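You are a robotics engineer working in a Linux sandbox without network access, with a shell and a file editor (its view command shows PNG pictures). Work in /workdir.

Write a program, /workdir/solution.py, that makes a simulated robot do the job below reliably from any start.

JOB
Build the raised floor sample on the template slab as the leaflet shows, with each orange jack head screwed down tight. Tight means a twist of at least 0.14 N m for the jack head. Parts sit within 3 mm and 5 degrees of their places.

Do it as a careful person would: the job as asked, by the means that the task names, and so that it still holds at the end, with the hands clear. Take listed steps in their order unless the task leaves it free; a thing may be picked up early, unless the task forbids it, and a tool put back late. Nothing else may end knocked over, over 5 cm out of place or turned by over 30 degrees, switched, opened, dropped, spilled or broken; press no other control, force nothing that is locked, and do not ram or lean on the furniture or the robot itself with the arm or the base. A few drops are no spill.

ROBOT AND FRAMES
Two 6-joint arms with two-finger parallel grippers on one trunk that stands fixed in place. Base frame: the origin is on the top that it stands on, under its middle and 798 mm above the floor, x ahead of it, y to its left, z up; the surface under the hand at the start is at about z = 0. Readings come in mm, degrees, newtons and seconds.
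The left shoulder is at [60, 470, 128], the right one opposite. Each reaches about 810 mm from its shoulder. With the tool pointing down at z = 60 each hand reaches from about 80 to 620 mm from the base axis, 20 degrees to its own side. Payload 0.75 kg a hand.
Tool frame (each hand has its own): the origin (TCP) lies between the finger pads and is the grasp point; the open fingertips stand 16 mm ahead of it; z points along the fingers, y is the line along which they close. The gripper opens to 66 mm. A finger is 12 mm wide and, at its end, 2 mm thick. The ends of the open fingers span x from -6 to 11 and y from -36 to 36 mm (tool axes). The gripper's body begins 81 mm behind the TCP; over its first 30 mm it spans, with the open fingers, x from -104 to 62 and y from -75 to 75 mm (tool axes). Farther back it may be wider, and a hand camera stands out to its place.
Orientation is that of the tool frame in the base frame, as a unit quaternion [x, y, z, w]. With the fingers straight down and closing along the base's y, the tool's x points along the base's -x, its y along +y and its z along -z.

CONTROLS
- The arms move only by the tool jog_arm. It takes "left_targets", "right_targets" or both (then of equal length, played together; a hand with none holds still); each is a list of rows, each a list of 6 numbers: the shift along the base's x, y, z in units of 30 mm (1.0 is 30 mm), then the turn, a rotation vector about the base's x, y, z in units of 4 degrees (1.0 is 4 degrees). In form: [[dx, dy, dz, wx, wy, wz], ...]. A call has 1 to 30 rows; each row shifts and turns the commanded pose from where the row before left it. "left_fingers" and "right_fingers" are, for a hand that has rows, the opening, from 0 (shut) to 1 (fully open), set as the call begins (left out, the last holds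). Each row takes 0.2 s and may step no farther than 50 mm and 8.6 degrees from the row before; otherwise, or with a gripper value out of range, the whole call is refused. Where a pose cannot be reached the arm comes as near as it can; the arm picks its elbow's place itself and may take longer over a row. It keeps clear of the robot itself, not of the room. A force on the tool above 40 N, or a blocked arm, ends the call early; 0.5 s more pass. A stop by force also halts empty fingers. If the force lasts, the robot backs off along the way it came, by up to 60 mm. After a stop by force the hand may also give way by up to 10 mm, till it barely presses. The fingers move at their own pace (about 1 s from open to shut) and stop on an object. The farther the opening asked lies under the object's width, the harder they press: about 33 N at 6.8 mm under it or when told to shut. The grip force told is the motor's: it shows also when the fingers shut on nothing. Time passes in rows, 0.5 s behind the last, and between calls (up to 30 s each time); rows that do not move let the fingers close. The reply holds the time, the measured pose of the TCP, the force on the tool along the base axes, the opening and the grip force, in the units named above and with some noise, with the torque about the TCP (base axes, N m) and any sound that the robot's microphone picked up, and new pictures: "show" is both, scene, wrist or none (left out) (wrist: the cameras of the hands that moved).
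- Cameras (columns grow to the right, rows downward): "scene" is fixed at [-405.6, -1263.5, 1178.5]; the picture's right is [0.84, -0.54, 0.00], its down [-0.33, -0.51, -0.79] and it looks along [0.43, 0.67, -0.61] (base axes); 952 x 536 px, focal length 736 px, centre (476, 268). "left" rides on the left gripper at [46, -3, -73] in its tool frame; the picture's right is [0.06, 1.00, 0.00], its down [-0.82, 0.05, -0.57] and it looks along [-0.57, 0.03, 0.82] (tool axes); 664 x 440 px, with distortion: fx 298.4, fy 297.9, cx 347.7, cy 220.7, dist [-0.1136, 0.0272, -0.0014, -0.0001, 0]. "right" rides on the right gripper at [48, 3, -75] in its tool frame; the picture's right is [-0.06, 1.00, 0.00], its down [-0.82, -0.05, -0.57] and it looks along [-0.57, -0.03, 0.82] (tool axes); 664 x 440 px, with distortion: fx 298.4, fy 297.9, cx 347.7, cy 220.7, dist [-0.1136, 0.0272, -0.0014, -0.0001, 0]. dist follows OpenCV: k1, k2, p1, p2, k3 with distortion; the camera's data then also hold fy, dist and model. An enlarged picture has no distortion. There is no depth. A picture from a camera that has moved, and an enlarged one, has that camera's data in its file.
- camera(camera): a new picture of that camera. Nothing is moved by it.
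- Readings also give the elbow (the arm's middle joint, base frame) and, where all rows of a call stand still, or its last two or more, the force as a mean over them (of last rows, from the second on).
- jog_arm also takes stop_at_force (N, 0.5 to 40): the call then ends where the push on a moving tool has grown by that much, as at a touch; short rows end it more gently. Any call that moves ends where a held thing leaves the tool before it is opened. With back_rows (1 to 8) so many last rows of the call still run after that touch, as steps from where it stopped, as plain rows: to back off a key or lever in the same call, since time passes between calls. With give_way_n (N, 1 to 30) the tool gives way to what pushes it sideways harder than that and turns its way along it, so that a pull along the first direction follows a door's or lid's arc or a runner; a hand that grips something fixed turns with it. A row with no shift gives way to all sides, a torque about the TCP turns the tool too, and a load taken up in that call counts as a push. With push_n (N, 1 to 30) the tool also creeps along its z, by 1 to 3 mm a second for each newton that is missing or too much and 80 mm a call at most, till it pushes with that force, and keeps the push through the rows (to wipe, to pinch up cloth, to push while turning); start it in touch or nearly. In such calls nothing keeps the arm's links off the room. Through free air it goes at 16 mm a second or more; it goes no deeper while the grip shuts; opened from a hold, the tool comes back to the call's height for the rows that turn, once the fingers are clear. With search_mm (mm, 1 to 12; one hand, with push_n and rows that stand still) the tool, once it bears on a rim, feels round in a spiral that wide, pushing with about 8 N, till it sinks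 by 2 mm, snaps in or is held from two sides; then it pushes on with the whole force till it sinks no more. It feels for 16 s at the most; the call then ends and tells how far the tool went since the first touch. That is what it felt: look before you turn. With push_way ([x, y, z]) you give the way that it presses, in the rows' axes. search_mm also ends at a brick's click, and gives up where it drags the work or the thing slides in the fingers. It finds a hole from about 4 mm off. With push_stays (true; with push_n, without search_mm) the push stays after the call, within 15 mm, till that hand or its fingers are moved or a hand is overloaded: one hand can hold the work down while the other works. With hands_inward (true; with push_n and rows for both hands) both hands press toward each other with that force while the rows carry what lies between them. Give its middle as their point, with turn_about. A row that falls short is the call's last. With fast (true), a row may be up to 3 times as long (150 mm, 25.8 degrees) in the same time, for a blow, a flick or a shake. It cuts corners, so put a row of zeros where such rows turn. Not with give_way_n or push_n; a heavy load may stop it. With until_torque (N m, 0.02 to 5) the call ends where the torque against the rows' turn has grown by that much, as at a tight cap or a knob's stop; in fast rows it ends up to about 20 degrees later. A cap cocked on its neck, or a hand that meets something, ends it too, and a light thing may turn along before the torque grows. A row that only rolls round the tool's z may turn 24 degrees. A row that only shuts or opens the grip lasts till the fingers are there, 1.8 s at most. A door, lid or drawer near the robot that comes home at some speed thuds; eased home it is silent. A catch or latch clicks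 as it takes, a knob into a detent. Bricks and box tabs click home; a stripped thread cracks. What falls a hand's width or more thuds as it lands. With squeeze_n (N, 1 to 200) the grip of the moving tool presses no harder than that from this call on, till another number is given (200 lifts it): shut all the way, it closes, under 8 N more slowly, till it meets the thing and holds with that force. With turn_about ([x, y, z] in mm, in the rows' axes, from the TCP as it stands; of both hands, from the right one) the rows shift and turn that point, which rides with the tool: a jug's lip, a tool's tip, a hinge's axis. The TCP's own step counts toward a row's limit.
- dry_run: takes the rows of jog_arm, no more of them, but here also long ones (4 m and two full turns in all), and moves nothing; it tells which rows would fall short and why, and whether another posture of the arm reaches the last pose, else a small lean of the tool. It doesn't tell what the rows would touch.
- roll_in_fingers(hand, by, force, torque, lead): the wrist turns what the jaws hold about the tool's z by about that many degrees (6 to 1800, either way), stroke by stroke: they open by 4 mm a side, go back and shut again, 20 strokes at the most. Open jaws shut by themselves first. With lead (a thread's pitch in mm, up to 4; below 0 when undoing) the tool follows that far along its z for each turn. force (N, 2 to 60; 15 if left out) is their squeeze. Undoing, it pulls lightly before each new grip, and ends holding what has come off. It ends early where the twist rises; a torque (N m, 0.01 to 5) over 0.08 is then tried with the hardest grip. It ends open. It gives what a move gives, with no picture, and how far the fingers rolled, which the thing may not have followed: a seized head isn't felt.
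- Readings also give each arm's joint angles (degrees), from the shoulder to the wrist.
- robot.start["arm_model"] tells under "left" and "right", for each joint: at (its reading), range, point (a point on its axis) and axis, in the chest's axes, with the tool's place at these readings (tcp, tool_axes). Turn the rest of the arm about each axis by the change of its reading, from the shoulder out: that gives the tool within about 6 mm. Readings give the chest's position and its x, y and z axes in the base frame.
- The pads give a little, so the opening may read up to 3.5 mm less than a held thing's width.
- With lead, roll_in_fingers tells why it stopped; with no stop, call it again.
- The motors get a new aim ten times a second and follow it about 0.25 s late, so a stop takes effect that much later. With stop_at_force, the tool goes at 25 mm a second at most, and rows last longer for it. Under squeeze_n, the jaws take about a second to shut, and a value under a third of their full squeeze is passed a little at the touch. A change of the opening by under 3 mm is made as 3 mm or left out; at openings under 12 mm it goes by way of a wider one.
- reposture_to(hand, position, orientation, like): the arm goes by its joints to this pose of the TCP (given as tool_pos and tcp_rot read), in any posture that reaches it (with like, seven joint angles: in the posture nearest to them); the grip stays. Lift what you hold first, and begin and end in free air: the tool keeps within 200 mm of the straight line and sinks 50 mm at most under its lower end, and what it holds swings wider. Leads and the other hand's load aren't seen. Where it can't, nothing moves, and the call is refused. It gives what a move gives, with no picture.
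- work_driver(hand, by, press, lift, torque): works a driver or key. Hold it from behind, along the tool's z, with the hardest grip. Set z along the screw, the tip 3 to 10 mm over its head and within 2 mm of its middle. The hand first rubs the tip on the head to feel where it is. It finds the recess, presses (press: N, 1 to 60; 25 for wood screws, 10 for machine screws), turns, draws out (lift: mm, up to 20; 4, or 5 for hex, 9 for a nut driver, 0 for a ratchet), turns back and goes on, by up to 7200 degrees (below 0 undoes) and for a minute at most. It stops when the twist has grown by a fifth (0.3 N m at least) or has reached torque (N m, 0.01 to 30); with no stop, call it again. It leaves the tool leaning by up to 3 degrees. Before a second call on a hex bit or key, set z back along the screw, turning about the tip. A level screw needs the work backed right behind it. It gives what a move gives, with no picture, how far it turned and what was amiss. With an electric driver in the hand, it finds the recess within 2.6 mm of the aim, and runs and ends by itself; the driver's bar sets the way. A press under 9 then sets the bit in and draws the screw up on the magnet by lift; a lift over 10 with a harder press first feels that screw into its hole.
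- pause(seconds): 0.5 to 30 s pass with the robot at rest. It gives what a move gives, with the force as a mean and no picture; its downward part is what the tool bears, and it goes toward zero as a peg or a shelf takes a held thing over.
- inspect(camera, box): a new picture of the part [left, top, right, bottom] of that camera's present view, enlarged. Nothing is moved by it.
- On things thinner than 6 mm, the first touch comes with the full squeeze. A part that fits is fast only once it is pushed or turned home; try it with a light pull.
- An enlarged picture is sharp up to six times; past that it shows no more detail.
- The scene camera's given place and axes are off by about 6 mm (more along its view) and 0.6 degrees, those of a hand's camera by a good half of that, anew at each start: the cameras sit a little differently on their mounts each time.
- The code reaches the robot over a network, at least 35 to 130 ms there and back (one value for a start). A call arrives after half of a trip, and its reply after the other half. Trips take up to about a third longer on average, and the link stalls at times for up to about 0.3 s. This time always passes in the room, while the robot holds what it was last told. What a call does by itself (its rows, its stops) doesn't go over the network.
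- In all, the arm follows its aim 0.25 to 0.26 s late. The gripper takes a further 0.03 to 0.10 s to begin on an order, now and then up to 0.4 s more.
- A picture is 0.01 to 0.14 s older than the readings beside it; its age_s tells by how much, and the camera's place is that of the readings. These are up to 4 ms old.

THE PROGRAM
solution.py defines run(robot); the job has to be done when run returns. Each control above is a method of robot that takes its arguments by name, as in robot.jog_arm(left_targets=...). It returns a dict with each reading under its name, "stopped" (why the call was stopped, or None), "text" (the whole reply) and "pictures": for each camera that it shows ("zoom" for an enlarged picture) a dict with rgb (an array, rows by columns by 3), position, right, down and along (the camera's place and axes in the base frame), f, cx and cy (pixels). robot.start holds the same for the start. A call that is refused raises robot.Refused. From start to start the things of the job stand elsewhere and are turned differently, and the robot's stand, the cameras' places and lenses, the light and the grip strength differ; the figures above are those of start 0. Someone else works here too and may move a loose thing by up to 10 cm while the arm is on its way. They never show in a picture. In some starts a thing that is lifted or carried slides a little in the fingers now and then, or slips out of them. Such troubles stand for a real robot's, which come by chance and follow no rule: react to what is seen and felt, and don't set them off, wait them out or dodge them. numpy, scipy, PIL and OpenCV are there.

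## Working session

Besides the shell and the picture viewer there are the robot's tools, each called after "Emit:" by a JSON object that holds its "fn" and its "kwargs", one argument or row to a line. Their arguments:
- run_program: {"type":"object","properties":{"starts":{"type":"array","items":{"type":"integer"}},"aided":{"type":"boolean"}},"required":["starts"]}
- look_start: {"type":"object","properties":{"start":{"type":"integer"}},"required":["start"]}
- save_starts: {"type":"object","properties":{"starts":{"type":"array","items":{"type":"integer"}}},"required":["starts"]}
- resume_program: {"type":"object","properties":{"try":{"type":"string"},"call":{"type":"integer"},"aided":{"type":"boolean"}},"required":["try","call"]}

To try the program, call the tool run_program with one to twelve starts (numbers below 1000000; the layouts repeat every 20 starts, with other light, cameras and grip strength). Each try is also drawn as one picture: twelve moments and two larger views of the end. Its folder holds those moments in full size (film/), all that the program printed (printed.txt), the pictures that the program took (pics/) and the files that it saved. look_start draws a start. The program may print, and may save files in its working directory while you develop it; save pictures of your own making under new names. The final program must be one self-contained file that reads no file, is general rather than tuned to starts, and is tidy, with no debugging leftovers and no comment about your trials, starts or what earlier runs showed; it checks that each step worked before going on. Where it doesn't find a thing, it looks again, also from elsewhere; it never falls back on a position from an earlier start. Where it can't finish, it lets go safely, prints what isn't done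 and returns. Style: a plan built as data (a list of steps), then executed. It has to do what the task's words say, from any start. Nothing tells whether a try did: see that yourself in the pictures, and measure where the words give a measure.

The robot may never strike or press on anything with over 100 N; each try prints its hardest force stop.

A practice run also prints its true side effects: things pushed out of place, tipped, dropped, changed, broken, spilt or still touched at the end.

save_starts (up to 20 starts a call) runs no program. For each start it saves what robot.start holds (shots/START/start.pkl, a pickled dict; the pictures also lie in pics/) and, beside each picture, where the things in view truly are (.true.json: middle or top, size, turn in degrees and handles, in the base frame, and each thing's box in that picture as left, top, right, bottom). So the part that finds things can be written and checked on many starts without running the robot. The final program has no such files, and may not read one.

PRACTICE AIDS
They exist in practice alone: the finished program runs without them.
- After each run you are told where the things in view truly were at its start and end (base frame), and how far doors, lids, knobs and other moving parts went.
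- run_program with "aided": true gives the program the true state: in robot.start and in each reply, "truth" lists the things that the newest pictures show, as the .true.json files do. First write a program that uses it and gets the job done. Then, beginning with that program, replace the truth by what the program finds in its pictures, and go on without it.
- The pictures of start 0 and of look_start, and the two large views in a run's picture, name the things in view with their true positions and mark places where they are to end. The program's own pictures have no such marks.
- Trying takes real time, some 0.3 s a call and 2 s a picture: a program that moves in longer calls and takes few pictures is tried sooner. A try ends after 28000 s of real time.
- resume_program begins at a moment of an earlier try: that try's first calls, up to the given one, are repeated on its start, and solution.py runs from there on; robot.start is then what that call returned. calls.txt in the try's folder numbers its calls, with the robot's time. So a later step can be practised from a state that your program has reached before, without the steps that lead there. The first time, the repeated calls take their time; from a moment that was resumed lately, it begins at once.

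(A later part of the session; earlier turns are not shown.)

View /workdir/shots/0/pics/000_scene.png

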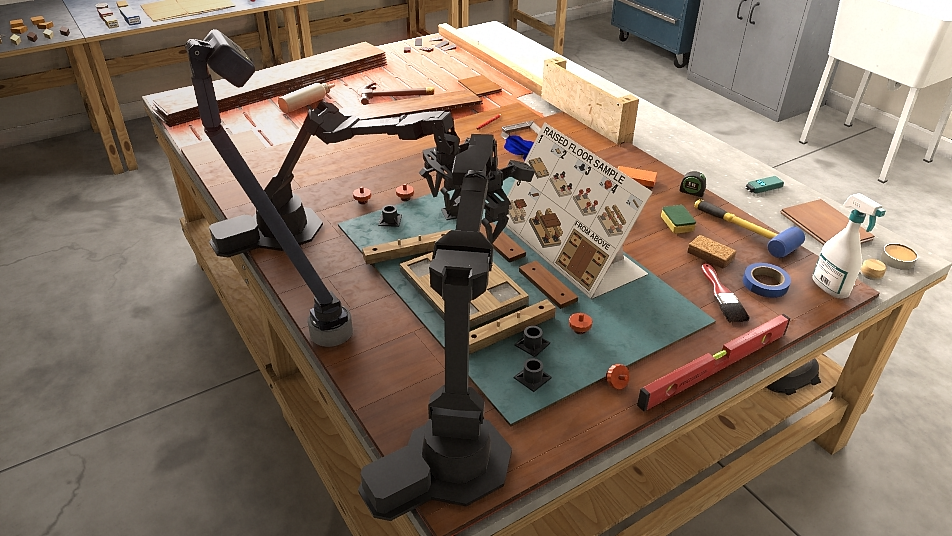

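```bash
cd /workdir; python3 -c "
import json,pickle
for s in range(20):
    seen={}
    for c in ['scene','left','right']:
        for t in json.load(open(f'shots/{s}/pics/000_{c}.true.json'))['things']:
            seen[(t['name'],tuple(t['centre']))]=t
    st=pickle.load(open(f'shots/{s}/start.pkl','rb'))
    print('---',s, 'L',st['left_tool_pos'],'R',st['right_tool_pos'],'chest',st['chest position'], 'scene',st['pictures']['scene']['position'], st['pictures']['scene']['f'], st['pictures']['left']['f'])
    for k in sorted(seen):
        t=seen[k]; print('  ',t['name'],t['centre'],t['size'],t['yaw'],t['tilt'])
"
```

```text
--- 0 L [346.8, 63.6, 224.9] R [298.9, -188.6, 295.1] chest [0.1, 0.1, 128.0] scene [ -405.6 -1263.5  1178.5] 736.3 298.4
   drilled floorboard [530.0, -140.0, 17.0] [55.0, 176.0, 15.0] 0.0 0
   drilled floorboard [530.0, 80.0, 17.0] [55.0, 176.0, 15.0] 0.0 0
   jack foot [309.0, -379.0, 29.0] [60.0, 60.0, 40.0] 102.0 0
   jack foot [328.0, 334.0, 29.0] [60.0, 60.0, 40.0] 144.0 0
   jack foot [371.0, -293.0, 29.0] [60.0, 60.0, 40.0] 107.0 0
   jack foot [501.0, 271.0, 29.0] [60.0, 60.0, 40.0] -16.0 0
   jack head [310.0, 476.0, 26.0] [53.0, 53.0, 52.0] 69.0 0
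   jack head [425.0, 424.0, 26.0] [53.0, 53.0, 52.0] 64.0 0
   jack head [459.0, -486.0, 25.0] [53.0, 53.0, 52.0] 178.0 57
   jack head [493.0, -314.0, 35.0] [53.0, 53.0, 52.0] 106.0 0
   leaflet [684.0, -30.0, 142.0] [420.0, 193.0, 265.0] -90.0 0
   pine batten [306.0, 175.0, 31.0] [250.0, 36.0, 45.0] 168.0 0
   pine batten [350.0, -225.0, 31.0] [250.0, 36.0, 45.0] 0.0 0
   teal work board [495.0, -30.0, 5.0] [860.0, 600.0, 9.0] -90.0 0
   template slab [345.0, -30.0, 22.0] [280.0, 210.0, 26.0] -90.0 0
--- 1 L [334.6, 110.7, 225.6] R [359.1, -212.6, 226.7] chest [0.1, 0.0, 128.1] scene [ 111.9 -287.6 1087.5] 495.2 298.4
   drilled floorboard [530.0, -140.0, 17.0] [55.0, 176.0, 15.0] 0.0 0
   drilled floorboard [530.0, 80.0, 17.0] [55.0, 176.0, 15.0] 0.0 0
   jack foot [285.0, -315.0, 29.0] [60.0, 60.0, 40.0] -90.0 0
   jack foot [285.0, 255.0, 29.0] [60.0, 60.0, 40.0] -90.0 0
   jack foot [501.0, 315.0, 29.0] [60.0, 60.0, 40.0] -93.0 0
   jack foot [545.0, -363.0, 29.0] [60.0, 60.0, 40.0] -123.0 0
   jack head [280.0, -440.0, 35.0] [53.0, 53.0, 52.0] 126.0 0
   jack head [305.0, 460.0, 26.0] [53.0, 53.0, 52.0] -20.0 0
   jack head [382.0, 226.0, 35.0] [53.0, 53.0, 52.0] 81.0 0
   jack head [411.0, -306.0, 35.0] [53.0, 53.0, 52.0] -23.0 0
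   leaflet [684.0, -30.0, 142.0] [420.0, 193.0, 265.0] -90.0 0
   pine batten [350.0, -225.0, 31.0] [250.0, 36.0, 45.0] 0.0 0
   pine batten [350.0, 165.0, 31.0] [250.0, 36.0, 45.0] 0.0 0
   teal work board [495.0, -30.0, 5.0] [860.0, 600.0, 9.0] -90.0 0
   template slab [345.0, -30.0, 22.0] [280.0, 210.0, 26.0] -90.0 0
--- 2 L [342.5, 82.0, 225.2] R [290.0, -202.0, 294.2] chest [-0.1, 0.1, 128.0] scene [ -25.6  681.6 1204.1] 655.0 298.4
   drilled floorboard [527.0, 165.0, 17.0] [55.0, 176.0, 15.0] 7.0 0
   drilled floorboard [530.0, -140.0, 17.0] [55.0, 176.0, 15.0] 0.0 0
   jack foot [377.0, 240.0, 29.0] [60.0, 60.0, 40.0] -52.0 0
   jack foot [386.0, 331.0, 29.0] [60.0, 60.0, 40.0] 101.0 0
   jack foot [395.0, -367.0, 29.0] [60.0, 60.0, 40.0] -179.0 0
   jack foot [524.0, -315.0, 29.0] [60.0, 60.0, 40.0] 152.0 0
   jack head [282.0, 371.0, 35.0] [53.0, 53.0, 52.0] 136.0 0
   jack head [316.0, -371.0, 35.0] [53.0, 53.0, 52.0] 169.0 0
   jack head [489.0, -457.0, 35.0] [53.0, 53.0, 52.0] -89.0 0
   jack head [513.0, 338.0, 35.0] [53.0, 53.0, 52.0] -93.0 0
   leaflet [684.0, -30.0, 142.0] [420.0, 193.0, 265.0] -90.0 0
   pine batten [350.0, -225.0, 31.0] [250.0, 36.0, 45.0] 0.0 0
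   pine batten [350.0, 165.0, 31.0] [250.0, 36.0, 45.0] 0.0 0
   teal work board [495.0, -30.0, 5.0] [860.0, 600.0, 9.0] -90.0 0
   template slab [345.0, -30.0, 22.0] [280.0, 210.0, 26.0] -90.0 0
--- 3 L [347.9, 58.6, 224.3] R [349.5, -228.2, 227.4] chest [-0.1, 0.0, 128.0] scene [148.9 523.8 900.9] 529.2 298.4
   drilled floorboard [530.0, -140.0, 17.0] [55.0, 176.0, 15.0] 0.0 0
   drilled floorboard [530.0, 80.0, 17.0] [55.0, 176.0, 15.0] 0.0 0
   jack foot [329.0, -336.0, 29.0] [60.0, 60.0, 40.0] -14.0 0
   jack foot [459.0, -313.0, 29.0] [60.0, 60.0, 40.0] 7.0 0
   jack foot [470.0, 348.0, 29.0] [60.0, 60.0, 40.0] 163.0 0
   jack foot [504.0, 260.0, 29.0] [60.0, 60.0, 40.0] 16.0 0
   jack head [290.0, -493.0, 25.0] [53.0, 53.0, 52.0] -162.0 57
   jack head [346.0, 362.0, 35.0] [53.0, 53.0, 52.0] -9.0 0
   jack head [368.0, 279.0, 35.0] [53.0, 53.0, 52.0] 111.0 0
   jack head [495.0, -406.0, 35.0] [53.0, 53.0, 52.0] -147.0 0
   leaflet [684.0, -30.0, 142.0] [420.0, 193.0, 265.0] -90.0 0
   pine batten [303.0, -224.0, 31.0] [250.0, 36.0, 45.0] 171.0 0
   pine batten [350.0, 165.0, 31.0] [250.0, 36.0, 45.0] 0.0 0
   teal work board [495.0, -30.0, 5.0] [860.0, 600.0, 9.0] -90.0 0
   template slab [345.0, -30.0, 22.0] [280.0, 210.0, 26.0] -90.0 0
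--- 4 L [344.5, 73.3, 225.2] R [364.1, -202.9, 226.7] chest [-0.0, -0.1, 128.1] scene [ -21.7  754.  1128.9] 736.3 298.4
   drilled floorboard [530.0, -140.0, 17.0] [55.0, 176.0, 15.0] 0.0 0
   drilled floorboard [530.0, 80.0, 17.0] [55.0, 176.0, 15.0] 0.0 0
   jack foot [269.0, -317.0, 29.0] [60.0, 60.0, 40.0] 134.0 0
   jack foot [285.0, 255.0, 29.0] [60.0, 60.0, 40.0] -90.0 0
   jack foot [368.0, -293.0, 29.0] [60.0, 60.0, 40.0] -95.0 0
   jack foot [478.0, 251.0, 29.0] [60.0, 60.0, 40.0] -89.0 0
   jack head [320.0, -411.0, 35.0] [53.0, 53.0, 52.0] 25.0 0
   jack head [400.0, 262.0, 35.0] [53.0, 53.0, 52.0] -162.0 0
   jack head [507.0, 348.0, 35.0] [53.0, 53.0, 52.0] 38.0 0
   jack head [513.0, -370.0, 35.0] [53.0, 53.0, 52.0] 81.0 0
   leaflet [684.0, -30.0, 142.0] [420.0, 193.0, 265.0] -90.0 0
   pine batten [350.0, -225.0, 31.0] [250.0, 36.0, 45.0] 0.0 0
   pine batten [350.0, 165.0, 31.0] [250.0, 36.0, 45.0] 0.0 0
   teal work board [495.0, -30.0, 5.0] [860.0, 600.0, 9.0] -90.0 0
   template slab [345.0, -30.0, 22.0] [280.0, 210.0, 26.0] -90.0 0
--- 5 L [325.6, 134.0, 226.3] R [318.1, -150.6, 226.9] chest [-0.1, 0.1, 128.0] scene [ -632.6 -1033.8  1215.8] 736.3 298.4
   drilled floorboard [530.0, -140.0, 17.0] [55.0, 176.0, 15.0] 0.0 0
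   drilled floorboard [530.0, 80.0, 17.0] [55.0, 176.0, 15.0] 0.0 0
   jack foot [305.0, -429.0, 29.0] [60.0, 60.0, 40.0] -97.0 0
   jack foot [379.0, 471.0, 20.0] [60.0, 60.0, 40.0] -108.0 0
   jack foot [445.0, -454.0, 29.0] [60.0, 60.0, 40.0] -102.0 0
   jack foot [537.0, 260.0, 29.0] [60.0, 60.0, 40.0] 108.0 0
   jack head [288.0, -327.0, 35.0] [53.0, 53.0, 52.0] 63.0 0
   jack head [405.0, 278.0, 35.0] [53.0, 53.0, 52.0] -107.0 0
   jack head [519.0, 346.0, 35.0] [53.0, 53.0, 52.0] -12.0 0
   jack head [553.0, -320.0, 35.0] [53.0, 53.0, 52.0] -142.0 0
   leaflet [684.0, -30.0, 142.0] [420.0, 193.0, 265.0] -90.0 0
   pine batten [302.0, -230.0, 31.0] [250.0, 36.0, 45.0] 7.0 0
   pine batten [350.0, 165.0, 31.0] [250.0, 36.0, 45.0] 0.0 0
   teal work board [495.0, -30.0, 5.0] [860.0, 600.0, 9.0] -90.0 0
   template slab [345.0, -30.0, 22.0] [280.0, 210.0, 26.0] -90.0 0
--- 6 L [344.9, 71.2, 225.2] R [318.6, -152.0, 255.9] chest [0.1, -0.1, 128.2] scene [-90.3 924.7 963.9] 736.3 298.4
   drilled floorboard [530.0, -140.0, 17.0] [55.0, 176.0, 15.0] 0.0 0
   drilled floorboard [530.0, 80.0, 17.0] [55.0, 176.0, 15.0] 0.0 0
   jack foot [307.0, 284.0, 29.0] [60.0, 60.0, 40.0] 12.0 0
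   jack foot [317.0, 390.0, 29.0] [60.0, 60.0, 40.0] 89.0 0
   jack foot [405.0, -343.0, 29.0] [60.0, 60.0, 40.0] -117.0 0
   jack foot [515.0, -361.0, 29.0] [60.0, 60.0, 40.0] 35.0 0
   jack head [272.0, -305.0, 35.0] [53.0, 53.0, 52.0] -160.0 0
   jack head [306.0, -423.0, 35.0] [53.0, 53.0, 52.0] 76.0 0
   jack head [494.0, 359.0, 35.0] [53.0, 53.0, 52.0] -5.0 0
   jack head [527.0, 234.0, 35.0] [53.0, 53.0, 52.0] 66.0 0
   leaflet [684.0, -30.0, 142.0] [420.0, 193.0, 265.0] -90.0 0
   pine batten [286.0, -204.0, 31.0] [250.0, 36.0, 45.0] -179.0 0
   pine batten [350.0, 165.0, 31.0] [250.0, 36.0, 45.0] 0.0 0
   teal work board [495.0, -30.0, 5.0] [860.0, 600.0, 9.0] -90.0 0
   template slab [345.0, -30.0, 22.0] [280.0, 210.0, 26.0] -90.0 0
--- 7 L [364.1, 204.3, 226.7] R [323.4, -141.1, 226.3] chest [0.0, 0.1, 128.0] scene [-118.4  967.6  966. ] 736.3 298.4
   drilled floorboard [530.0, -90.0, 17.0] [55.0, 176.0, 15.0] 0.0 0
   drilled floorboard [530.0, 130.0, 17.0] [55.0, 176.0, 15.0] 0.0 0
   jack foot [281.0, -255.0, 29.0] [60.0, 60.0, 40.0] 25.0 0
   jack foot [298.0, 321.0, 29.0] [60.0, 60.0, 40.0] 149.0 0
   jack foot [512.0, 427.0, 29.0] [60.0, 60.0, 40.0] 123.0 0
   jack foot [523.0, -278.0, 29.0] [60.0, 60.0, 40.0] -99.0 0
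   jack head [312.0, 423.0, 35.0] [53.0, 53.0, 52.0] 37.0 0
   jack head [328.0, -403.0, 35.0] [53.0, 53.0, 52.0] 123.0 0
   jack head [417.0, -258.0, 35.0] [53.0, 53.0, 52.0] -177.0 0
   jack head [496.0, 305.0, 35.0] [53.0, 53.0, 52.0] -145.0 0
   leaflet [684.0, 20.0, 142.0] [420.0, 193.0, 265.0] -90.0 0
   pine batten [350.0, -175.0, 31.0] [250.0, 36.0, 45.0] 0.0 0
   pine batten [350.0, 215.0, 31.0] [250.0, 36.0, 45.0] 0.0 0
   teal work board [495.0, 20.0, 5.0] [860.0, 600.0, 9.0] -90.0 0
   template slab [345.0, 20.0, 22.0] [280.0, 210.0, 26.0] -90.0 0
--- 8 L [332.5, 116.1, 226.2] R [267.6, -108.3, 282.8] chest [-0.2, 0.0, 128.0] scene [126.3 628.5 918.9] 486.6 298.4
   drilled floorboard [530.0, -140.0, 17.0] [55.0, 176.0, 15.0] 0.0 0
   drilled floorboard [530.0, 80.0, 17.0] [55.0, 176.0, 15.0] 0.0 0
   jack foot [281.0, 266.0, 29.0] [60.0, 60.0, 40.0] 31.0 0
   jack foot [307.0, -333.0, 29.0] [60.0, 60.0, 40.0] -72.0 0
   jack foot [315.0, 468.0, 20.0] [60.0, 60.0, 40.0] -148.0 0
   jack foot [499.0, -390.0, 29.0] [60.0, 60.0, 40.0] -15.0 0
   jack head [322.0, -457.0, 35.0] [53.0, 53.0, 52.0] 160.0 0
   jack head [397.0, -290.0, 35.0] [53.0, 53.0, 52.0] -18.0 0
   jack head [486.0, 393.0, 35.0] [53.0, 53.0, 52.0] -67.0 0
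   jack head [519.0, 243.0, 35.0] [53.0, 53.0, 52.0] -17.0 0
   leaflet [684.0, -30.0, 142.0] [420.0, 193.0, 265.0] -90.0 0
   pine batten [307.0, 177.0, 31.0] [250.0, 36.0, 45.0] 179.0 0
   pine batten [350.0, -225.0, 31.0] [250.0, 36.0, 45.0] 0.0 0
   teal work board [495.0, -30.0, 5.0] [860.0, 600.0, 9.0] -90.0 0
   template slab [345.0, -30.0, 22.0] [280.0, 210.0, 26.0] -90.0 0
--- 9 L [280.4, 66.0, 266.9] R [346.9, -231.8, 226.9] chest [0.1, 0.1, 128.0] scene [-467.6 1057.1 1308.7] 736.3 298.4
   drilled floorboard [530.0, -140.0, 17.0] [55.0, 176.0, 15.0] 0.0 0
   drilled floorboard [530.0, 80.0, 17.0] [55.0, 176.0, 15.0] 0.0 0
   jack foot [293.0, 250.0, 29.0] [60.0, 60.0, 40.0] -90.0 0
   jack foot [322.0, -311.0, 29.0] [60.0, 60.0, 40.0] 93.0 0
   jack foot [439.0, -444.0, 29.0] [60.0, 60.0, 40.0] -168.0 0
   jack foot [503.0, 446.0, 20.0] [60.0, 60.0, 40.0] -167.0 0
   jack head [298.0, -447.0, 35.0] [53.0, 53.0, 52.0] 83.0 0
   jack head [303.0, 365.0, 35.0] [53.0, 53.0, 52.0] 74.0 0
   jack head [491.0, 262.0, 35.0] [53.0, 53.0, 52.0] -111.0 0
   jack head [529.0, -335.0, 35.0] [53.0, 53.0, 52.0] -146.0 0
   leaflet [684.0, -30.0, 142.0] [420.0, 193.0, 265.0] -90.0 0
   pine batten [350.0, -225.0, 31.0] [250.0, 36.0, 45.0] 0.0 0
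   pine batten [350.0, 165.0, 31.0] [250.0, 36.0, 45.0] 0.0 0
   teal work board [495.0, -30.0, 5.0] [860.0, 600.0, 9.0] -90.0 0
   template slab [345.0, -30.0, 22.0] [280.0, 210.0, 26.0] -90.0 0
--- 10 L [341.0, 91.2, 261.8] R [289.8, -201.3, 315.2] chest [-0.1, 0.2, 127.8] scene [ 79.2 614.6 934.2] 517.9 298.4
   drilled floorboard [530.0, -140.0, 17.0] [55.0, 176.0, 15.0] 0.0 0
   drilled floorboard [530.0, 80.0, 17.0] [55.0, 176.0, 15.0] 0.0 0
   jack foot [269.0, -333.0, 29.0] [60.0, 60.0, 40.0] 180.0 0
   jack foot [433.0, -375.0, 29.0] [60.0, 60.0, 40.0] -37.0 0
   jack foot [491.0, 258.0, 29.0] [60.0, 60.0, 40.0] -35.0 0
   jack foot [499.0, 379.0, 29.0] [60.0, 60.0, 40.0] -54.0 0
   jack head [291.0, -452.0, 35.0] [53.0, 53.0, 52.0] 25.0 0
   jack head [302.0, 272.0, 35.0] [53.0, 53.0, 52.0] 39.0 0
   jack head [367.0, 471.0, 26.0] [53.0, 53.0, 52.0] 166.0 0
   jack head [409.0, -490.0, 25.0] [53.0, 53.0, 52.0] -36.0 57
   leaflet [684.0, -30.0, 142.0] [420.0, 193.0, 265.0] -90.0 0
   pine batten [350.0, -225.0, 31.0] [250.0, 36.0, 45.0] 0.0 0
   pine batten [350.0, 165.0, 31.0] [250.0, 36.0, 45.0] 0.0 0
   teal work board [495.0, -30.0, 5.0] [860.0, 600.0, 9.0] -90.0 0
   template slab [345.0, -30.0, 22.0] [280.0, 210.0, 26.0] -90.0 0
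--- 11 L [325.7, 136.7, 268.0] R [321.6, -143.5, 275.3] chest [-0.2, 0.2, 128.1] scene [ -47.4 1032.7  926.2] 736.3 298.4
   drilled floorboard [530.0, -140.0, 17.0] [55.0, 176.0, 15.0] 0.0 0
   drilled floorboard [530.0, 80.0, 17.0] [55.0, 176.0, 15.0] 0.0 0
   jack foot [306.0, -307.0, 29.0] [60.0, 60.0, 40.0] 154.0 0
   jack foot [370.0, 439.0, 25.0] [60.0, 60.0, 40.0] 57.0 9
   jack foot [480.0, -332.0, 29.0] [60.0, 60.0, 40.0] 12.0 0
   jack foot [529.0, 281.0, 29.0] [60.0, 60.0, 40.0] 112.0 0
   jack head [293.0, 298.0, 35.0] [53.0, 53.0, 52.0] 81.0 0
   jack head [330.0, -451.0, 35.0] [53.0, 53.0, 52.0] 60.0 0
   jack head [450.0, -447.0, 35.0] [53.0, 53.0, 52.0] 65.0 0
   jack head [492.0, 396.0, 35.0] [53.0, 53.0, 52.0] 20.0 0
   leaflet [684.0, -30.0, 142.0] [420.0, 193.0, 265.0] -90.0 0
   pine batten [350.0, -225.0, 31.0] [250.0, 36.0, 45.0] 0.0 0
   pine batten [350.0, 165.0, 31.0] [250.0, 36.0, 45.0] 0.0 0
   teal work board [495.0, -30.0, 5.0] [860.0, 600.0, 9.0] -90.0 0
   template slab [345.0, -30.0, 22.0] [280.0, 210.0, 26.0] -90.0 0
--- 12 L [348.7, 51.6, 225.1] R [383.8, -337.0, 227.3] chest [-0.1, 0.0, 127.9] scene [-209.7  797.  1506.5] 736.3 298.4
   drilled floorboard [530.0, -190.0, 17.0] [55.0, 176.0, 15.0] 0.0 0
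   drilled floorboard [530.0, 30.0, 17.0] [55.0, 176.0, 15.0] 0.0 0
   jack foot [266.0, -403.0, 29.0] [60.0, 60.0, 40.0] -149.0 0
   jack foot [418.0, -406.0, 29.0] [60.0, 60.0, 40.0] 31.0 0
   jack foot [490.0, 193.0, 29.0] [60.0, 60.0, 40.0] 179.0 0
   jack foot [530.0, 276.0, 29.0] [60.0, 60.0, 40.0] -1.0 0
   jack head [279.0, -509.0, 35.0] [53.0, 53.0, 52.0] 76.0 0
   jack head [323.0, 323.0, 35.0] [53.0, 53.0, 52.0] 64.0 0
   jack head [444.0, 300.0, 35.0] [53.0, 53.0, 52.0] -15.0 0
   jack head [523.0, -439.0, 35.0] [53.0, 53.0, 52.0] -92.0 0
   leaflet [684.0, -80.0, 142.0] [420.0, 193.0, 265.0] -90.0 0
   pine batten [350.0, -275.0, 31.0] [250.0, 36.0, 45.0] 0.0 0
   pine batten [350.0, 115.0, 31.0] [250.0, 36.0, 45.0] 0.0 0
   teal work board [495.0, -80.0, 5.0] [860.0, 600.0, 9.0] -90.0 0
   template slab [345.0, -80.0, 22.0] [280.0, 210.0, 26.0] -90.0 0
--- 13 L [351.4, 35.2, 227.6] R [336.4, -247.5, 257.9] chest [-0.0, 0.0, 128.0] scene [ -63.6 -654.2  899.5] 539.0 298.4
   drilled floorboard [530.0, -240.0, 17.0] [55.0, 176.0, 15.0] 0.0 0
   drilled floorboard [530.0, -20.0, 17.0] [55.0, 176.0, 15.0] 0.0 0
   jack foot [284.0, -466.0, 29.0] [60.0, 60.0, 40.0] -126.0 0
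   jack foot [323.0, 226.0, 29.0] [60.0, 60.0, 40.0] -99.0 0
   jack foot [415.0, -415.0, 29.0] [60.0, 60.0, 40.0] -90.0 0
   jack foot [436.0, 359.0, 20.0] [60.0, 60.0, 40.0] -169.0 0
   jack head [292.0, 323.0, 26.0] [53.0, 53.0, 52.0] -138.0 0
   jack head [339.0, -558.0, 35.0] [53.0, 53.0, 52.0] -137.0 0
   jack head [490.0, -471.0, 35.0] [53.0, 53.0, 52.0] 95.0 0
   jack head [527.0, 223.0, 35.0] [53.0, 53.0, 52.0] -156.0 0
   leaflet [684.0, -130.0, 142.0] [420.0, 193.0, 265.0] -90.0 0
   pine batten [350.0, -325.0, 31.0] [250.0, 36.0, 45.0] 0.0 0
   pine batten [350.0, 65.0, 31.0] [250.0, 36.0, 45.0] 0.0 0
   teal work board [495.0, -130.0, 5.0] [860.0, 600.0, 9.0] -90.0 0
   template slab [345.0, -130.0, 22.0] [280.0, 210.0, 26.0] -90.0 0
--- 14 L [348.9, 49.5, 224.6] R [288.1, -205.0, 275.0] chest [0.1, 0.1, 128.1] scene [-436.8 1006.8 1272.2] 736.3 298.4
   drilled floorboard [530.0, -140.0, 17.0] [55.0, 176.0, 15.0] 0.0 0
   drilled floorboard [530.0, 80.0, 17.0] [55.0, 176.0, 15.0] 0.0 0
   jack foot [285.0, 255.0, 29.0] [60.0, 60.0, 40.0] -90.0 0
   jack foot [316.0, -368.0, 29.0] [60.0, 60.0, 40.0] 150.0 0
   jack foot [530.0, 310.0, 29.0] [60.0, 60.0, 40.0] 104.0 0
   jack foot [550.0, -320.0, 29.0] [60.0, 60.0, 40.0] -138.0 0
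   jack head [325.0, -499.0, 25.0] [53.0, 53.0, 52.0] -104.0 56
   jack head [370.0, 250.0, 35.0] [53.0, 53.0, 52.0] 117.0 0
   jack head [406.0, 395.0, 35.0] [53.0, 53.0, 52.0] -78.0 0
   jack head [423.0, -446.0, 35.0] [53.0, 53.0, 52.0] -4.0 0
   leaflet [684.0, -30.0, 142.0] [420.0, 193.0, 265.0] -90.0 0
   pine batten [350.0, -225.0, 31.0] [250.0, 36.0, 45.0] 0.0 0
   pine batten [350.0, 165.0, 31.0] [250.0, 36.0, 45.0] 0.0 0
   teal work board [495.0, -30.0, 5.0] [860.0, 600.0, 9.0] -90.0 0
   template slab [345.0, -30.0, 22.0] [280.0, 210.0, 26.0] -90.0 0
--- 15 L [286.6, 33.2, 268.7] R [288.4, -204.5, 292.1] chest [0.1, 0.0, 127.9] scene [-180.9  715.3  713.6] 651.4 298.4
   drilled floorboard [522.0, -123.0, 17.0] [55.0, 176.0, 15.0] -1.0 0
   drilled floorboard [530.0, 80.0, 17.0] [55.0, 176.0, 15.0] 0.0 0
   jack foot [281.0, -393.0, 29.0] [60.0, 60.0, 40.0] 7.0 0
   jack foot [315.0, 265.0, 29.0] [60.0, 60.0, 40.0] 64.0 0
   jack foot [384.0, -309.0, 29.0] [60.0, 60.0, 40.0] -110.0 0
   jack foot [512.0, 351.0, 29.0] [60.0, 60.0, 40.0] 152.0 0
   jack head [348.0, 488.0, 26.0] [53.0, 53.0, 52.0] 83.0 0
   jack head [367.0, -450.0, 35.0] [53.0, 53.0, 52.0] 9.0 0
   jack head [423.0, 237.0, 35.0] [53.0, 53.0, 52.0] -40.0 0
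   jack head [492.0, -432.0, 35.0] [53.0, 53.0, 52.0] -138.0 0
   leaflet [684.0, -30.0, 142.0] [420.0, 193.0, 265.0] -90.0 0
   pine batten [350.0, -225.0, 31.0] [250.0, 36.0, 45.0] 0.0 0
   pine batten [350.0, 165.0, 31.0] [250.0, 36.0, 45.0] 0.0 0
   teal work board [495.0, -30.0, 5.0] [860.0, 600.0, 9.0] -90.0 0
   template slab [345.0, -30.0, 22.0] [280.0, 210.0, 26.0] -90.0 0
--- 16 L [339.4, 95.8, 260.1] R [354.8, -218.9, 226.9] chest [0.0, -0.2, 127.9] scene [ -28.9 -705.7  787.9] 692.3 298.4
   drilled floorboard [530.0, -140.0, 17.0] [55.0, 176.0, 15.0] 0.0 0
   drilled floorboard [530.0, 80.0, 17.0] [55.0, 176.0, 15.0] 0.0 0
   jack foot [267.0, -352.0, 29.0] [60.0, 60.0, 40.0] 93.0 0
   jack foot [281.0, 447.0, 20.0] [60.0, 60.0, 40.0] 2.0 0
   jack foot [312.0, 258.0, 29.0] [60.0, 60.0, 40.0] 125.0 0
   jack foot [510.0, -406.0, 29.0] [60.0, 60.0, 40.0] 60.0 0
   jack head [367.0, -400.0, 35.0] [53.0, 53.0, 52.0] 23.0 0
   jack head [428.0, -302.0, 35.0] [53.0, 53.0, 52.0] -124.0 0
   jack head [444.0, 357.0, 35.0] [53.0, 53.0, 52.0] 168.0 0
   jack head [502.0, 452.0, 26.0] [53.0, 53.0, 52.0] -176.0 0
   leaflet [684.0, -30.0, 142.0] [420.0, 193.0, 265.0] -90.0 0
   pine batten [350.0, -225.0, 31.0] [250.0, 36.0, 45.0] 0.0 0
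   pine batten [350.0, 165.0, 31.0] [250.0, 36.0, 45.0] 0.0 0
   teal work board [495.0, -30.0, 5.0] [860.0, 600.0, 9.0] -90.0 0
   template slab [345.0, -30.0, 22.0] [280.0, 210.0, 26.0] -90.0 0
--- 17 L [349.4, 50.1, 225.1] R [350.3, -308.8, 227.7] chest [-0.0, -0.1, 128.1] scene [-94.6 439.7 924.4] 557.5 298.4
   drilled floorboard [530.0, -20.0, 17.0] [55.0, 176.0, 15.0] 0.0 0
   drilled floorboard [531.0, -268.0, 17.0] [55.0, 176.0, 15.0] 169.0 0
   jack foot [299.0, 354.0, 20.0] [60.0, 60.0, 40.0] -43.0 0
   jack foot [428.0, -423.0, 29.0] [60.0, 60.0, 40.0] -157.0 0
   jack foot [494.0, -523.0, 29.0] [60.0, 60.0, 40.0] 107.0 0
   jack foot [531.0, 356.0, 20.0] [60.0, 60.0, 40.0] 101.0 0
   jack head [288.0, -398.0, 35.0] [53.0, 53.0, 52.0] -39.0 0
   jack head [333.0, -532.0, 35.0] [53.0, 53.0, 52.0] 36.0 0
   jack head [336.0, 175.0, 35.0] [53.0, 53.0, 52.0] -108.0 0
   jack head [507.0, 260.0, 35.0] [53.0, 53.0, 52.0] -44.0 0
   leaflet [684.0, -130.0, 142.0] [420.0, 193.0, 265.0] -90.0 0
   pine batten [350.0, -325.0, 31.0] [250.0, 36.0, 45.0] 0.0 0
   pine batten [350.0, 65.0, 31.0] [250.0, 36.0, 45.0] 0.0 0
   teal work board [495.0, -130.0, 5.0] [860.0, 600.0, 9.0] -90.0 0
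   template slab [345.0, -130.0, 22.0] [280.0, 210.0, 26.0] -90.0 0
--- 18 L [347.6, 60.7, 225.2] R [356.5, -215.9, 226.9] chest [0.1, -0.1, 128.1] scene [-519.3 -837.7 1427. ] 736.3 298.4
   drilled floorboard [530.0, -140.0, 17.0] [55.0, 176.0, 15.0] 0.0 0
   drilled floorboard [530.0, 80.0, 17.0] [55.0, 176.0, 15.0] 0.0 0
   jack foot [363.0, 254.0, 29.0] [60.0, 60.0, 40.0] -125.0 0
   jack foot [463.0, 261.0, 29.0] [60.0, 60.0, 40.0] -114.0 0
   jack foot [499.0, -315.0, 29.0] [60.0, 60.0, 40.0] 124.0 0
   jack foot [500.0, -413.0, 29.0] [60.0, 60.0, 40.0] -1.0 0
   jack head [297.0, -440.0, 35.0] [53.0, 53.0, 52.0] -171.0 0
   jack head [297.0, -343.0, 35.0] [53.0, 53.0, 52.0] 131.0 0
   jack head [375.0, 427.0, 25.0] [53.0, 53.0, 52.0] 16.0 56
   jack head [449.0, 387.0, 35.0] [53.0, 53.0, 52.0] -6.0 0
   leaflet [684.0, -30.0, 142.0] [420.0, 193.0, 265.0] -90.0 0
   pine batten [350.0, -225.0, 31.0] [250.0, 36.0, 45.0] 0.0 0
   pine batten [350.0, 165.0, 31.0] [250.0, 36.0, 45.0] 0.0 0
   teal work board [495.0, -30.0, 5.0] [860.0, 600.0, 9.0] -90.0 0
   template slab [345.0, -30.0, 22.0] [280.0, 210.0, 26.0] -90.0 0
--- 19 L [323.0, 141.5, 263.5] R [312.5, -162.4, 226.9] chest [0.2, -0.2, 128.0] scene [  77.4 -603.6  915.8] 568.8 298.4
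   drilled floorboard [530.0, -140.0, 17.0] [55.0, 176.0, 15.0] 0.0 0
   drilled floorboard [530.0, 80.0, 17.0] [55.0, 176.0, 15.0] 0.0 0
   jack foot [273.0, -339.0, 29.0] [60.0, 60.0, 40.0] -99.0 0
   jack foot [294.0, 446.0, 20.0] [60.0, 60.0, 40.0] -146.0 0
   jack foot [300.0, 344.0, 29.0] [60.0, 60.0, 40.0] -59.0 0
   jack foot [523.0, -380.0, 29.0] [60.0, 60.0, 40.0] 158.0 0
   jack head [297.0, -456.0, 35.0] [53.0, 53.0, 52.0] 163.0 0
   jack head [502.0, -292.0, 35.0] [53.0, 53.0, 52.0] -166.0 0
   jack head [503.0, 283.0, 35.0] [53.0, 53.0, 52.0] -177.0 0
   jack head [511.0, 373.0, 35.0] [53.0, 53.0, 52.0] -86.0 0
   leaflet [684.0, -30.0, 142.0] [420.0, 193.0, 265.0] -90.0 0
   pine batten [350.0, -225.0, 31.0] [250.0, 36.0, 45.0] 0.0 0
   pine batten [350.0, 165.0, 31.0] [250.0, 36.0, 45.0] 0.0 0
   teal work board [495.0, -30.0, 5.0] [860.0, 600.0, 9.0] -90.0 0
   template slab [345.0, -30.0, 22.0] [280.0, 210.0, 26.0] -90.0 0
```

```bash
cd /workdir; mkdir -p v; python3 -c "
import cv2,numpy as np
ims=[cv2.imread(f'shots/{s}/pics/000_scene.png') for s in range(1,7)]
cv2.imwrite('v/m1.png',np.vstack([np.hstack(ims[i:i+2]) for i in (0,2,4)]))
"
```

```text
(no output)
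```

View /workdir/v/m1.png

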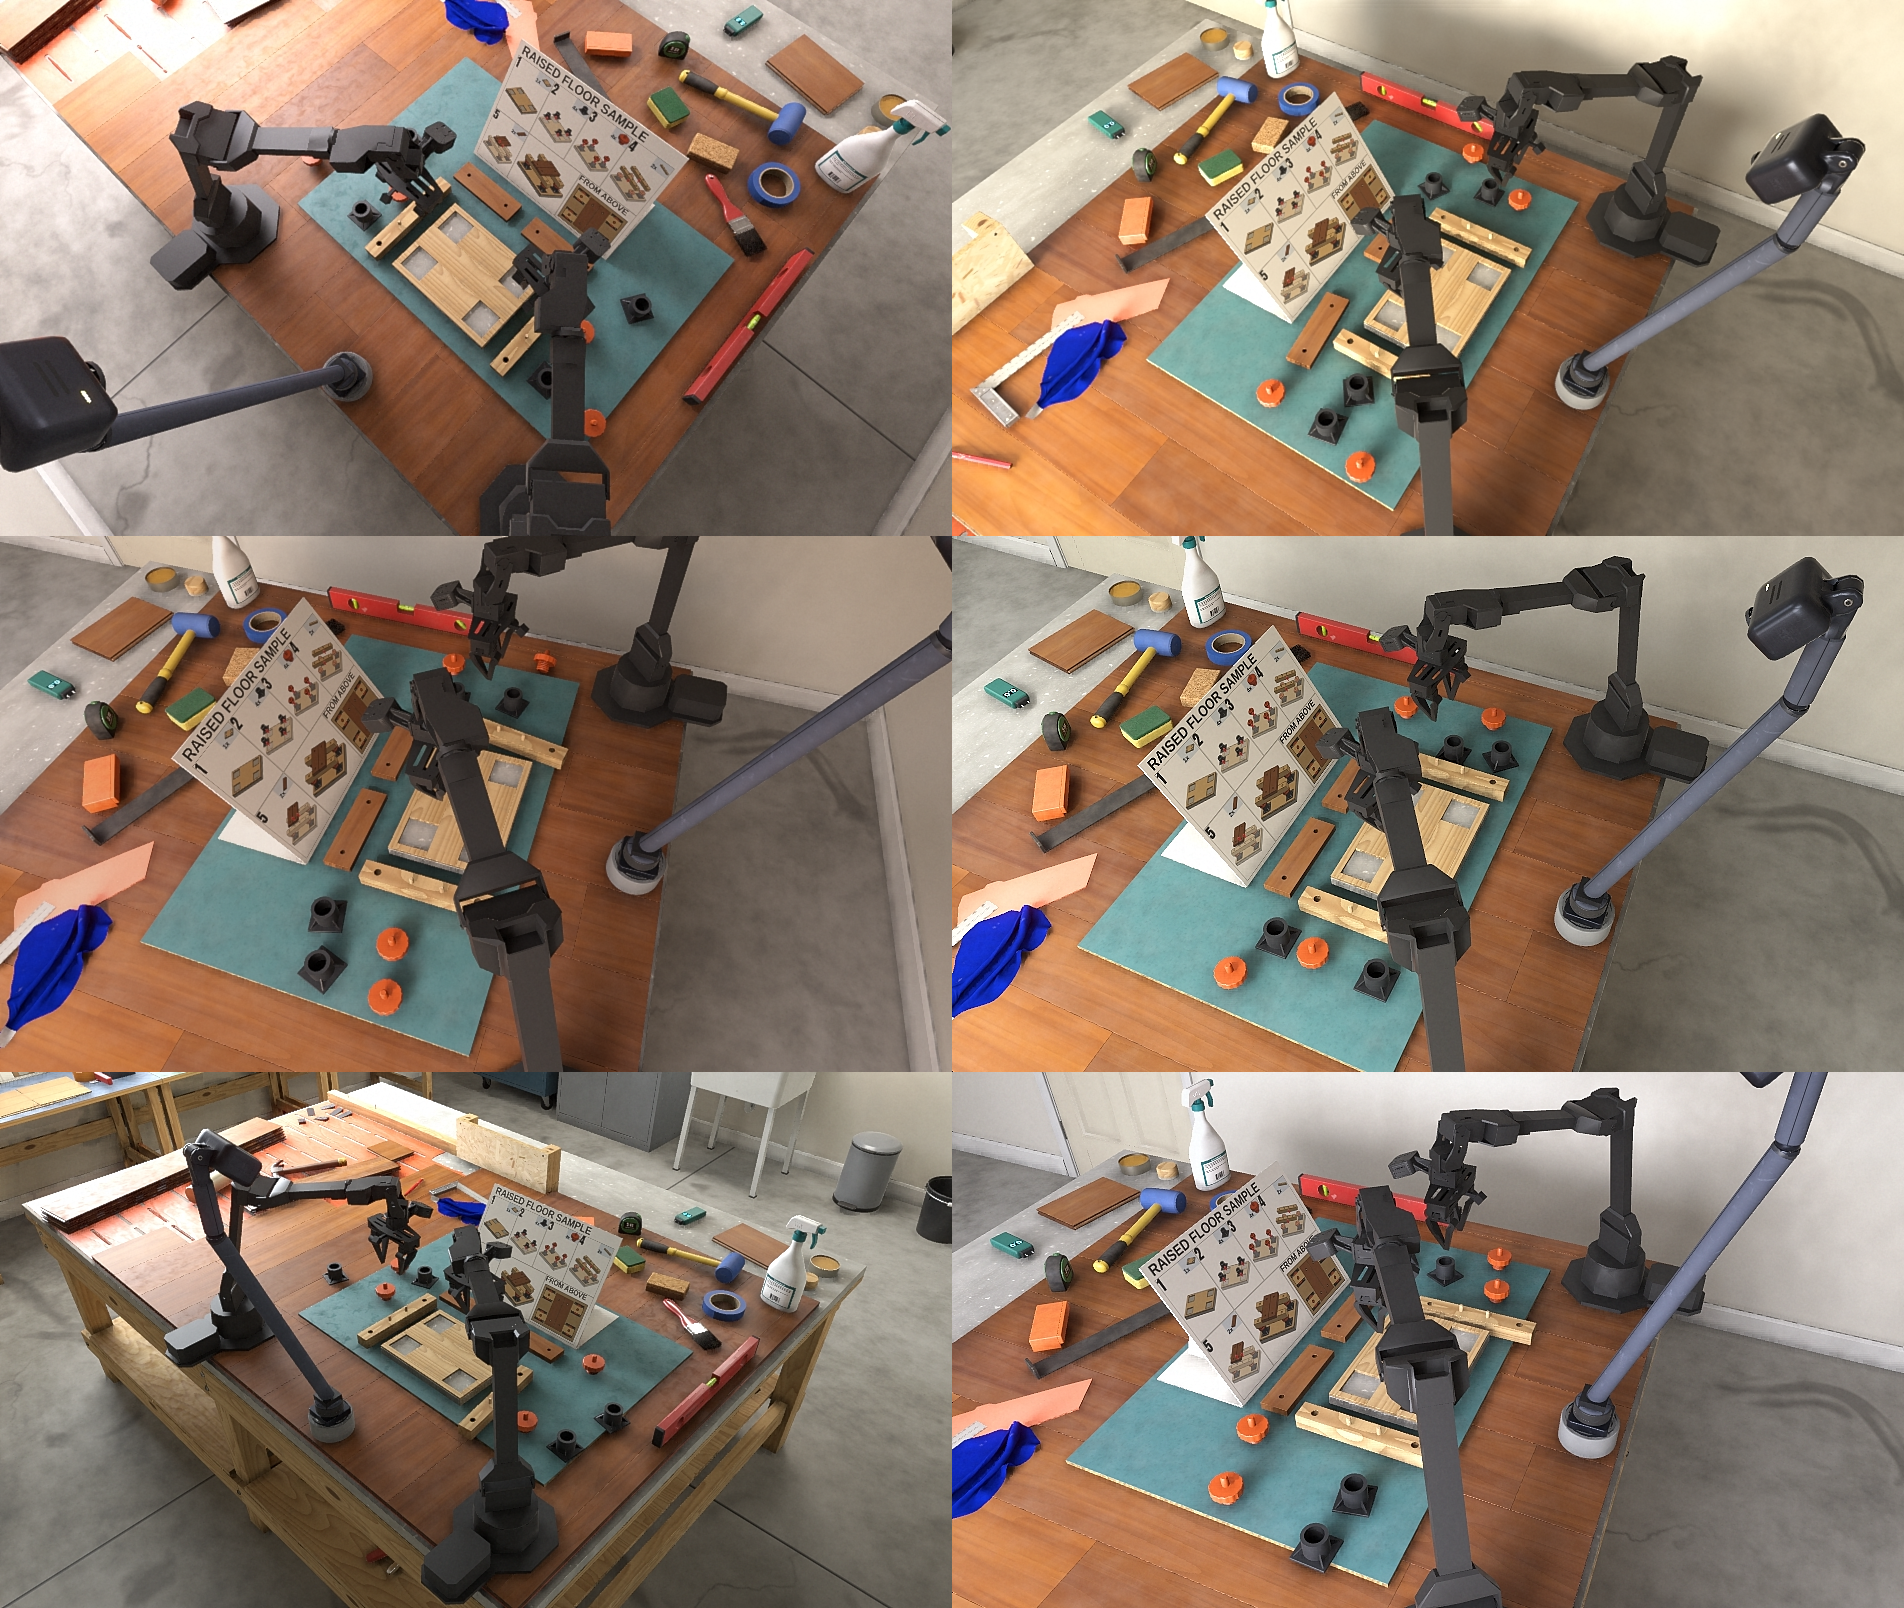

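```bash
cd /workdir; cat > solution.py <<'E'
import numpy as np, cv2
from scipy.spatial.transform import Rotation as Rot
def save(n,p): cv2.imwrite(n+'.png',p['rgb'][...,::-1])
def run(robot):
    print(robot.start['text'])
    r=robot.jog_arm(left_targets=[[-0.3,1,0.2,0,0,0]]*8,right_targets=[[0,-0.8,0,0,0,0]]*8)
    print(r['text'])
    print({k:v for k,v in r.items() if k not in('pictures','text')})
    r=robot.camera(camera='scene')
    p=r['pictures']['scene']
    def pr(X):
        d=np.array(X)-p['position']; z=d@p['along']
        return np.array([p['cx']+p['f']*(d@p['right'])/z,p['cy']+p['f']*(d@p['down'])/z])
    def z(X,w):
        c=pr(X); b=[int(c[0]-w),int(c[1]-w*0.5625),int(c[0]+w),int(c[1]+w*0.5625)]
        r=robot.inspect(camera='scene',box=b)
        print(r['text']); q=r['pictures']['zoom']; print({k:(v if k!='rgb' else v.shape) for k,v in q.items()})
    z([660,-30,142],200)
    z([660,60,200],80)
    z([660,-120,200],80)
    z([620,60,80],80)
    z([620,-120,80],80)
    z([345,-30,30],130)
    z([350,-225,30],90)
    z([411,-306,30],40)
    z([545,-363,30],40)
E
```

```text
(no output)
```

Emit:
{"fn": "run_program", "kwargs": {
  "starts": [1],
  "aided": true
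}}

```text
start 1: the program ran to its end; ended at 3 s after 11 calls; force stops 0; side effects: none; picture: runs/002_start1/film.png
truly, at the start (base frame, mm): jack foot middle [501.0, 315.0, 29.0], turned -93.0 degrees; jack foot middle [545.0, -363.0, 29.0], turned -123.0 degrees; jack foot middle [285.0, 255.0, 29.0], turned -90.0 degrees; jack foot middle [285.0, -315.0, 29.0], turned -90.0 degrees; pine batten middle [350.0, -225.0, 31.0], turned 0.0 degrees; drilled floorboard middle [530.0, -140.0, 17.0], turned 0.0 degrees; pine batten middle [350.0, 165.0, 31.0], turned 0.0 degrees; drilled floorboard middle [530.0, 80.0, 17.0], turned 0.0 degrees; jack head middle [305.0, 460.0, 26.0], turned -20.0 degrees; jack head middle [411.0, -306.0, 35.0], turned -23.0 degrees; jack head middle [382.0, 226.0, 35.0], turned 81.0 degrees; jack head middle [280.0, -440.0, 35.0], turned 126.0 degrees; template slab middle [345.0, -30.0, 22.0], turned -90.0 degrees; teal work board middle [495.0, -30.0, 5.0], turned -90.0 degrees; leaflet middle [684.0, -30.0, 142.0], turned -90.0 degrees
truly, at the end (base frame, mm): jack foot middle [501.0, 315.0, 29.0], turned -93.0 degrees; jack foot middle [545.0, -363.0, 29.0], turned -123.0 degrees; jack foot middle [285.0, 255.0, 29.0], turned -90.0 degrees; jack foot middle [285.0, -315.0, 29.0], turned -90.0 degrees; pine batten middle [350.0, -225.0, 31.0], turned 0.0 degrees; drilled floorboard middle [530.0, -140.0, 17.0], turned 0.0 degrees; pine batten middle [350.0, 165.0, 31.0], turned 0.0 degrees; drilled floorboard middle [530.0, 80.0, 17.0], turned 0.0 degrees; jack head middle [305.0, 460.0, 26.0], turned -20.0 degrees; jack head middle [411.0, -306.0, 35.0], turned -23.0 degrees; jack head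 middle [382.0, 226.0, 35.0], turned 81.0 degrees; jack head middle [280.0, -440.0, 35.0], turned 126.0 degrees; spirit level middle [680.0, -565.0, 26.0], turned 0.0 degrees; template slab middle [345.0, -30.0, 22.0], turned -90.0 degrees
, 'cx': 271.3, 'cy': 540.5, 'age_s': 0.021, 'rgb': (536, 952, 3)}
5.95 times; it has an f, cx and cy of its own
{'position': array([ 111.9, -287.6, 1087.5]), 'right': array([ 0.6847, -0.7288,  0.    ]), 'down': array([-0.6915, -0.6497, -0.3157]), 'along': array([ 0.2301,  0.2162, -0.9489]), 'f': 2946.6, 'cx': 136.8, 'cy': 1190.2, 'age_s': 0.024, 'rgb': (536, 952, 3)}
5.95 times; it has an f, cx and cy of its own
{'position': array([ 111.9, -287.6, 1087.5]), 'right': array([ 0.6847, -0.7288,  0.    ]), 'down': array([-0.6915, -0.6497, -0.3157]), 'along': array([ 0.2301,  0.2162, -0.9489]), 'f': 2946.6, 'cx': -261.8, 'cy': 880.9, 'age_s': 0.017, 'rgb': (536, 952, 3)}
5.95 times; it has an f, cx and cy of its own
{'position': array([ 111.9, -287.6, 1087.5]), 'right': array([ 0.6847, -0.7288,  0.    ]), 'down': array([-0.6915, -0.6497, -0.3157]), 'along': array([ 0.2301,  0.2162, -0.9489]), 'f': 2946.6, 'cx': 238.0, 'cy': 934.4, 'age_s': 0.034, 'rgb': (536, 952, 3)}
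5.95 times; it has an f, cx and cy of its own
{'position': array([ 111.9, -287.6, 1087.5]), 'right': array([ 0.6847, -0.7288,  0.    ]), 'down': array([-0.6915, -0.6497, -0.3157]), 'along': array([ 0.2301,  0.2162, -0.9489]), 'f': 2946.6, 'cx': -119.0, 'cy': 648.8, 'age_s': 0.027, 'rgb': (536, 952, 3)}
3.66 times; it has an f, cx and cy of its own
{'position': array([ 111.9, -287.6, 1087.5]), 'right': array([ 0.6847, -0.7288,  0.    ]), 'down': array([-0.6915, -0.6497, -0.3157]), 'along': array([ 0.2301,  0.2162, -0.9489]), 'f': 1813.3, 'cx': 523.6, 'cy': 260.7, 'age_s': 0.021, 'rgb': (536, 952, 3)}
5.26 times; it has an f, cx and cy of its own
{'position': array([ 111.9, -287.6, 1087.5]), 'right': array([ 0.6847, -0.7288,  0.    ]), 'down': array([-0.6915, -0.6497, -0.3157]), 'along': array([ 0.2301,  0.2162, -0.9489]), 'f': 2602.3, 'cx': 192.2, 'cy': -42.0, 'age_s': 0.037, 'rgb': (536, 952, 3)}
11.90 times; it has an f, cx and cy of its own
{'position': array([ 111.9, -287.6, 1087.5]), 'right': array([ 0.6847, -0.7288,  0.    ]), 'down': array([-0.6915, -0.6497, -0.3157]), 'along': array([ 0.2301,  0.2162, -0.9489]), 'f': 5893.1, 'cx': -725.9, 'cy': -487.6, 'age_s': 0.031, 'rgb': (536, 952, 3)}
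11.90 times; it has an f, cx and cy of its own
{'position': array([ 111.9, -287.6, 1087.5]), 'right': array([ 0.6847, -0.7288,  0.    ]), 'down': array([-0.6915, -0.6497, -0.3157]), 'along': array([ 0.2301,  0.2162, -0.9489]), 'f': 5893.1, 'cx': -1428.0, 'cy': -178.2, 'age_s': 0.034, 'rgb': (536, 952, 3)}
```

```bash
cd /workdir; ls -R runs/002_start1; head -c 5000 runs/002_start1/printed.txt | tail -c 4000 | cut -c1-1200; cat runs/002_start1/calls.txt
```

```text
runs/002_start1:
calls.txt
film
film.png
pics
printed.txt
solution.py

runs/002_start1/film:
00_0s.png
01_0s.png
02_0s.png
03_2s.png
04_2s.png
05_2s.png
06_2s.png
07_2s.png
08_2s.png
09_3s.png
10_3s.png
11_3s.png

runs/002_start1/pics:
000_left.json
000_left.png
000_right.json
000_right.png
000_scene.json
000_scene.png
002_scene.json
002_scene.png
003_zoom.json
003_zoom.png
004_zoom.json
004_zoom.png
005_zoom.json
005_zoom.png
006_zoom.json
006_zoom.png
007_zoom.json
007_zoom.png
008_zoom.json
008_zoom.png
009_zoom.json
009_zoom.png
010_zoom.json
010_zoom.png
011_zoom.json
011_zoom.png
0]
right_tool_pos: [360.1, -405.5, 227.0]
right_tcp_rot: [-0.001, 1.0, -0.003, -0.01]
right_wrist_force: [3.1, 1.1, 0.4]
right_torque: [0.0, 0.11, -0.02]
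right_grip_width: 66.0
right_gripper_force: 0.1
right_joint angles: [12.2, -9.1, 0.0, 100.5, -0.1, 89.9, 12.1]
right_elbow: [71.1, -467.9, 434.0]
left joints allow a turn about the tool's z of: [200.0, -140.0]
right joints allow a turn about the tool's z of: [160.0, -180.0]
chest position: [0.1, 0.0, 128.1]
chest axes: [[1.0, 0.0, 0.0], [0.0, 1.0, 0.0], [0.0, 0.0, 1.0]]
{'stopped': None, 'time_s': 2.2, 'left_tool_pos': [264.8, 347.9, 276.7], 'left_tcp_rot': [0.003, 1.0, 0.003, -0.005], 'left_wrist_force': [2.6, -1.5, 2.4], 'left_torque': [-0.08, -0.04, 0.0], 'left_grip_width': 66.0, 'left_gripper_force': 0.0, 'left_joint angles': [30.8, -21.7, 0.0, 102.5, 0.0, 99.8, 30.5], 'left_elbow': [12.1, 497.8, 429.0], 'right_tool_pos': [360.1, -405.5, 227.0], 'right_tcp_rot': [-0.001, 1.0, -0.003, -0.01], 'right_wrist_force': [3.1, 1.1, 0.4], 'right_torque': [0.0, 0.11, -0.02], 'right_grip_width': 66.0, 'right_gripper_force': 0.1, 'right_joint angles': [12.2, -9.1, 0.0, 100.5, -0.1, 89.9, 12.1], 'right_elbow': [71.1, -467.9, 434.0], "left joints allow a turn about the tool's z of": [200.0, -140.0], "right joints allow a turn about the tool's z of": [160.0, -180.0], 'chest position': [0.1, 0.0, 128.1], 'chest axes': [[1.0, 0.0, 0.0], [0.0, 1.0, 0.0], [0.0, 0.0, 1.0]], 'truth': [{'name': 'jack foot', 'centre': [501.0, 315.0, 29.0], 'size': [60.0, 60.0, 40.0], 'yaw': -93.0, 'tilt': 0, 'foot_top_z': [9.0, 49.0]}, {'name': 'jack foot', 'centre': [545.0, -363.0, 29.0], 'size': [60.0, 60.0, 40.0], 'yaw': -123.0, 'tilt': 0, 'foot_top_z': [9.0, 49.0]}, {'name': 'jac
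2.38 times; it has an f, cx and cy of its own
{'position': array([ 111.9, -287.6, 1087.5]), 'right': array([ 0.6847, -0.7288,  0.    ]), 'down': array([-0.6915, -0.6497, -0.3157]), 'along': array([ 0.2301,  0.2162, -0.9489]), 'f': 1178.6, 'cx': 271.3, 'cy': 540.5, 'age_s': 0.021, 'rgb': (536, 952, 3)}
5.95 times; it has an f, cx and cy of its own
{'position': array([ 111.9, -287.6, 1087.5]), 'right': array([ 0.6847, -0.7288,  0.    ]), 'down': array([-0.6915, -0.6497, -0.3157]), 'along': array([ 0.2301,  0.2162, -0.9489]), 'f': 2946.6, 'cx': 136.8, 'cy': 1190.2, 'age_s': 0.024, 'rgb': (536, 952, 3)}
5.95 times; it has an f, cx 
1 2.2 s jog_arm
2 2.2 s camera
3 2.3 s inspect
4 2.4 s inspect
5 2.4 s inspect
6 2.5 s inspect
7 2.5 s inspect
8 2.6 s inspect
9 2.6 s inspect
10 2.7 s inspect
11 2.8 s inspect
```

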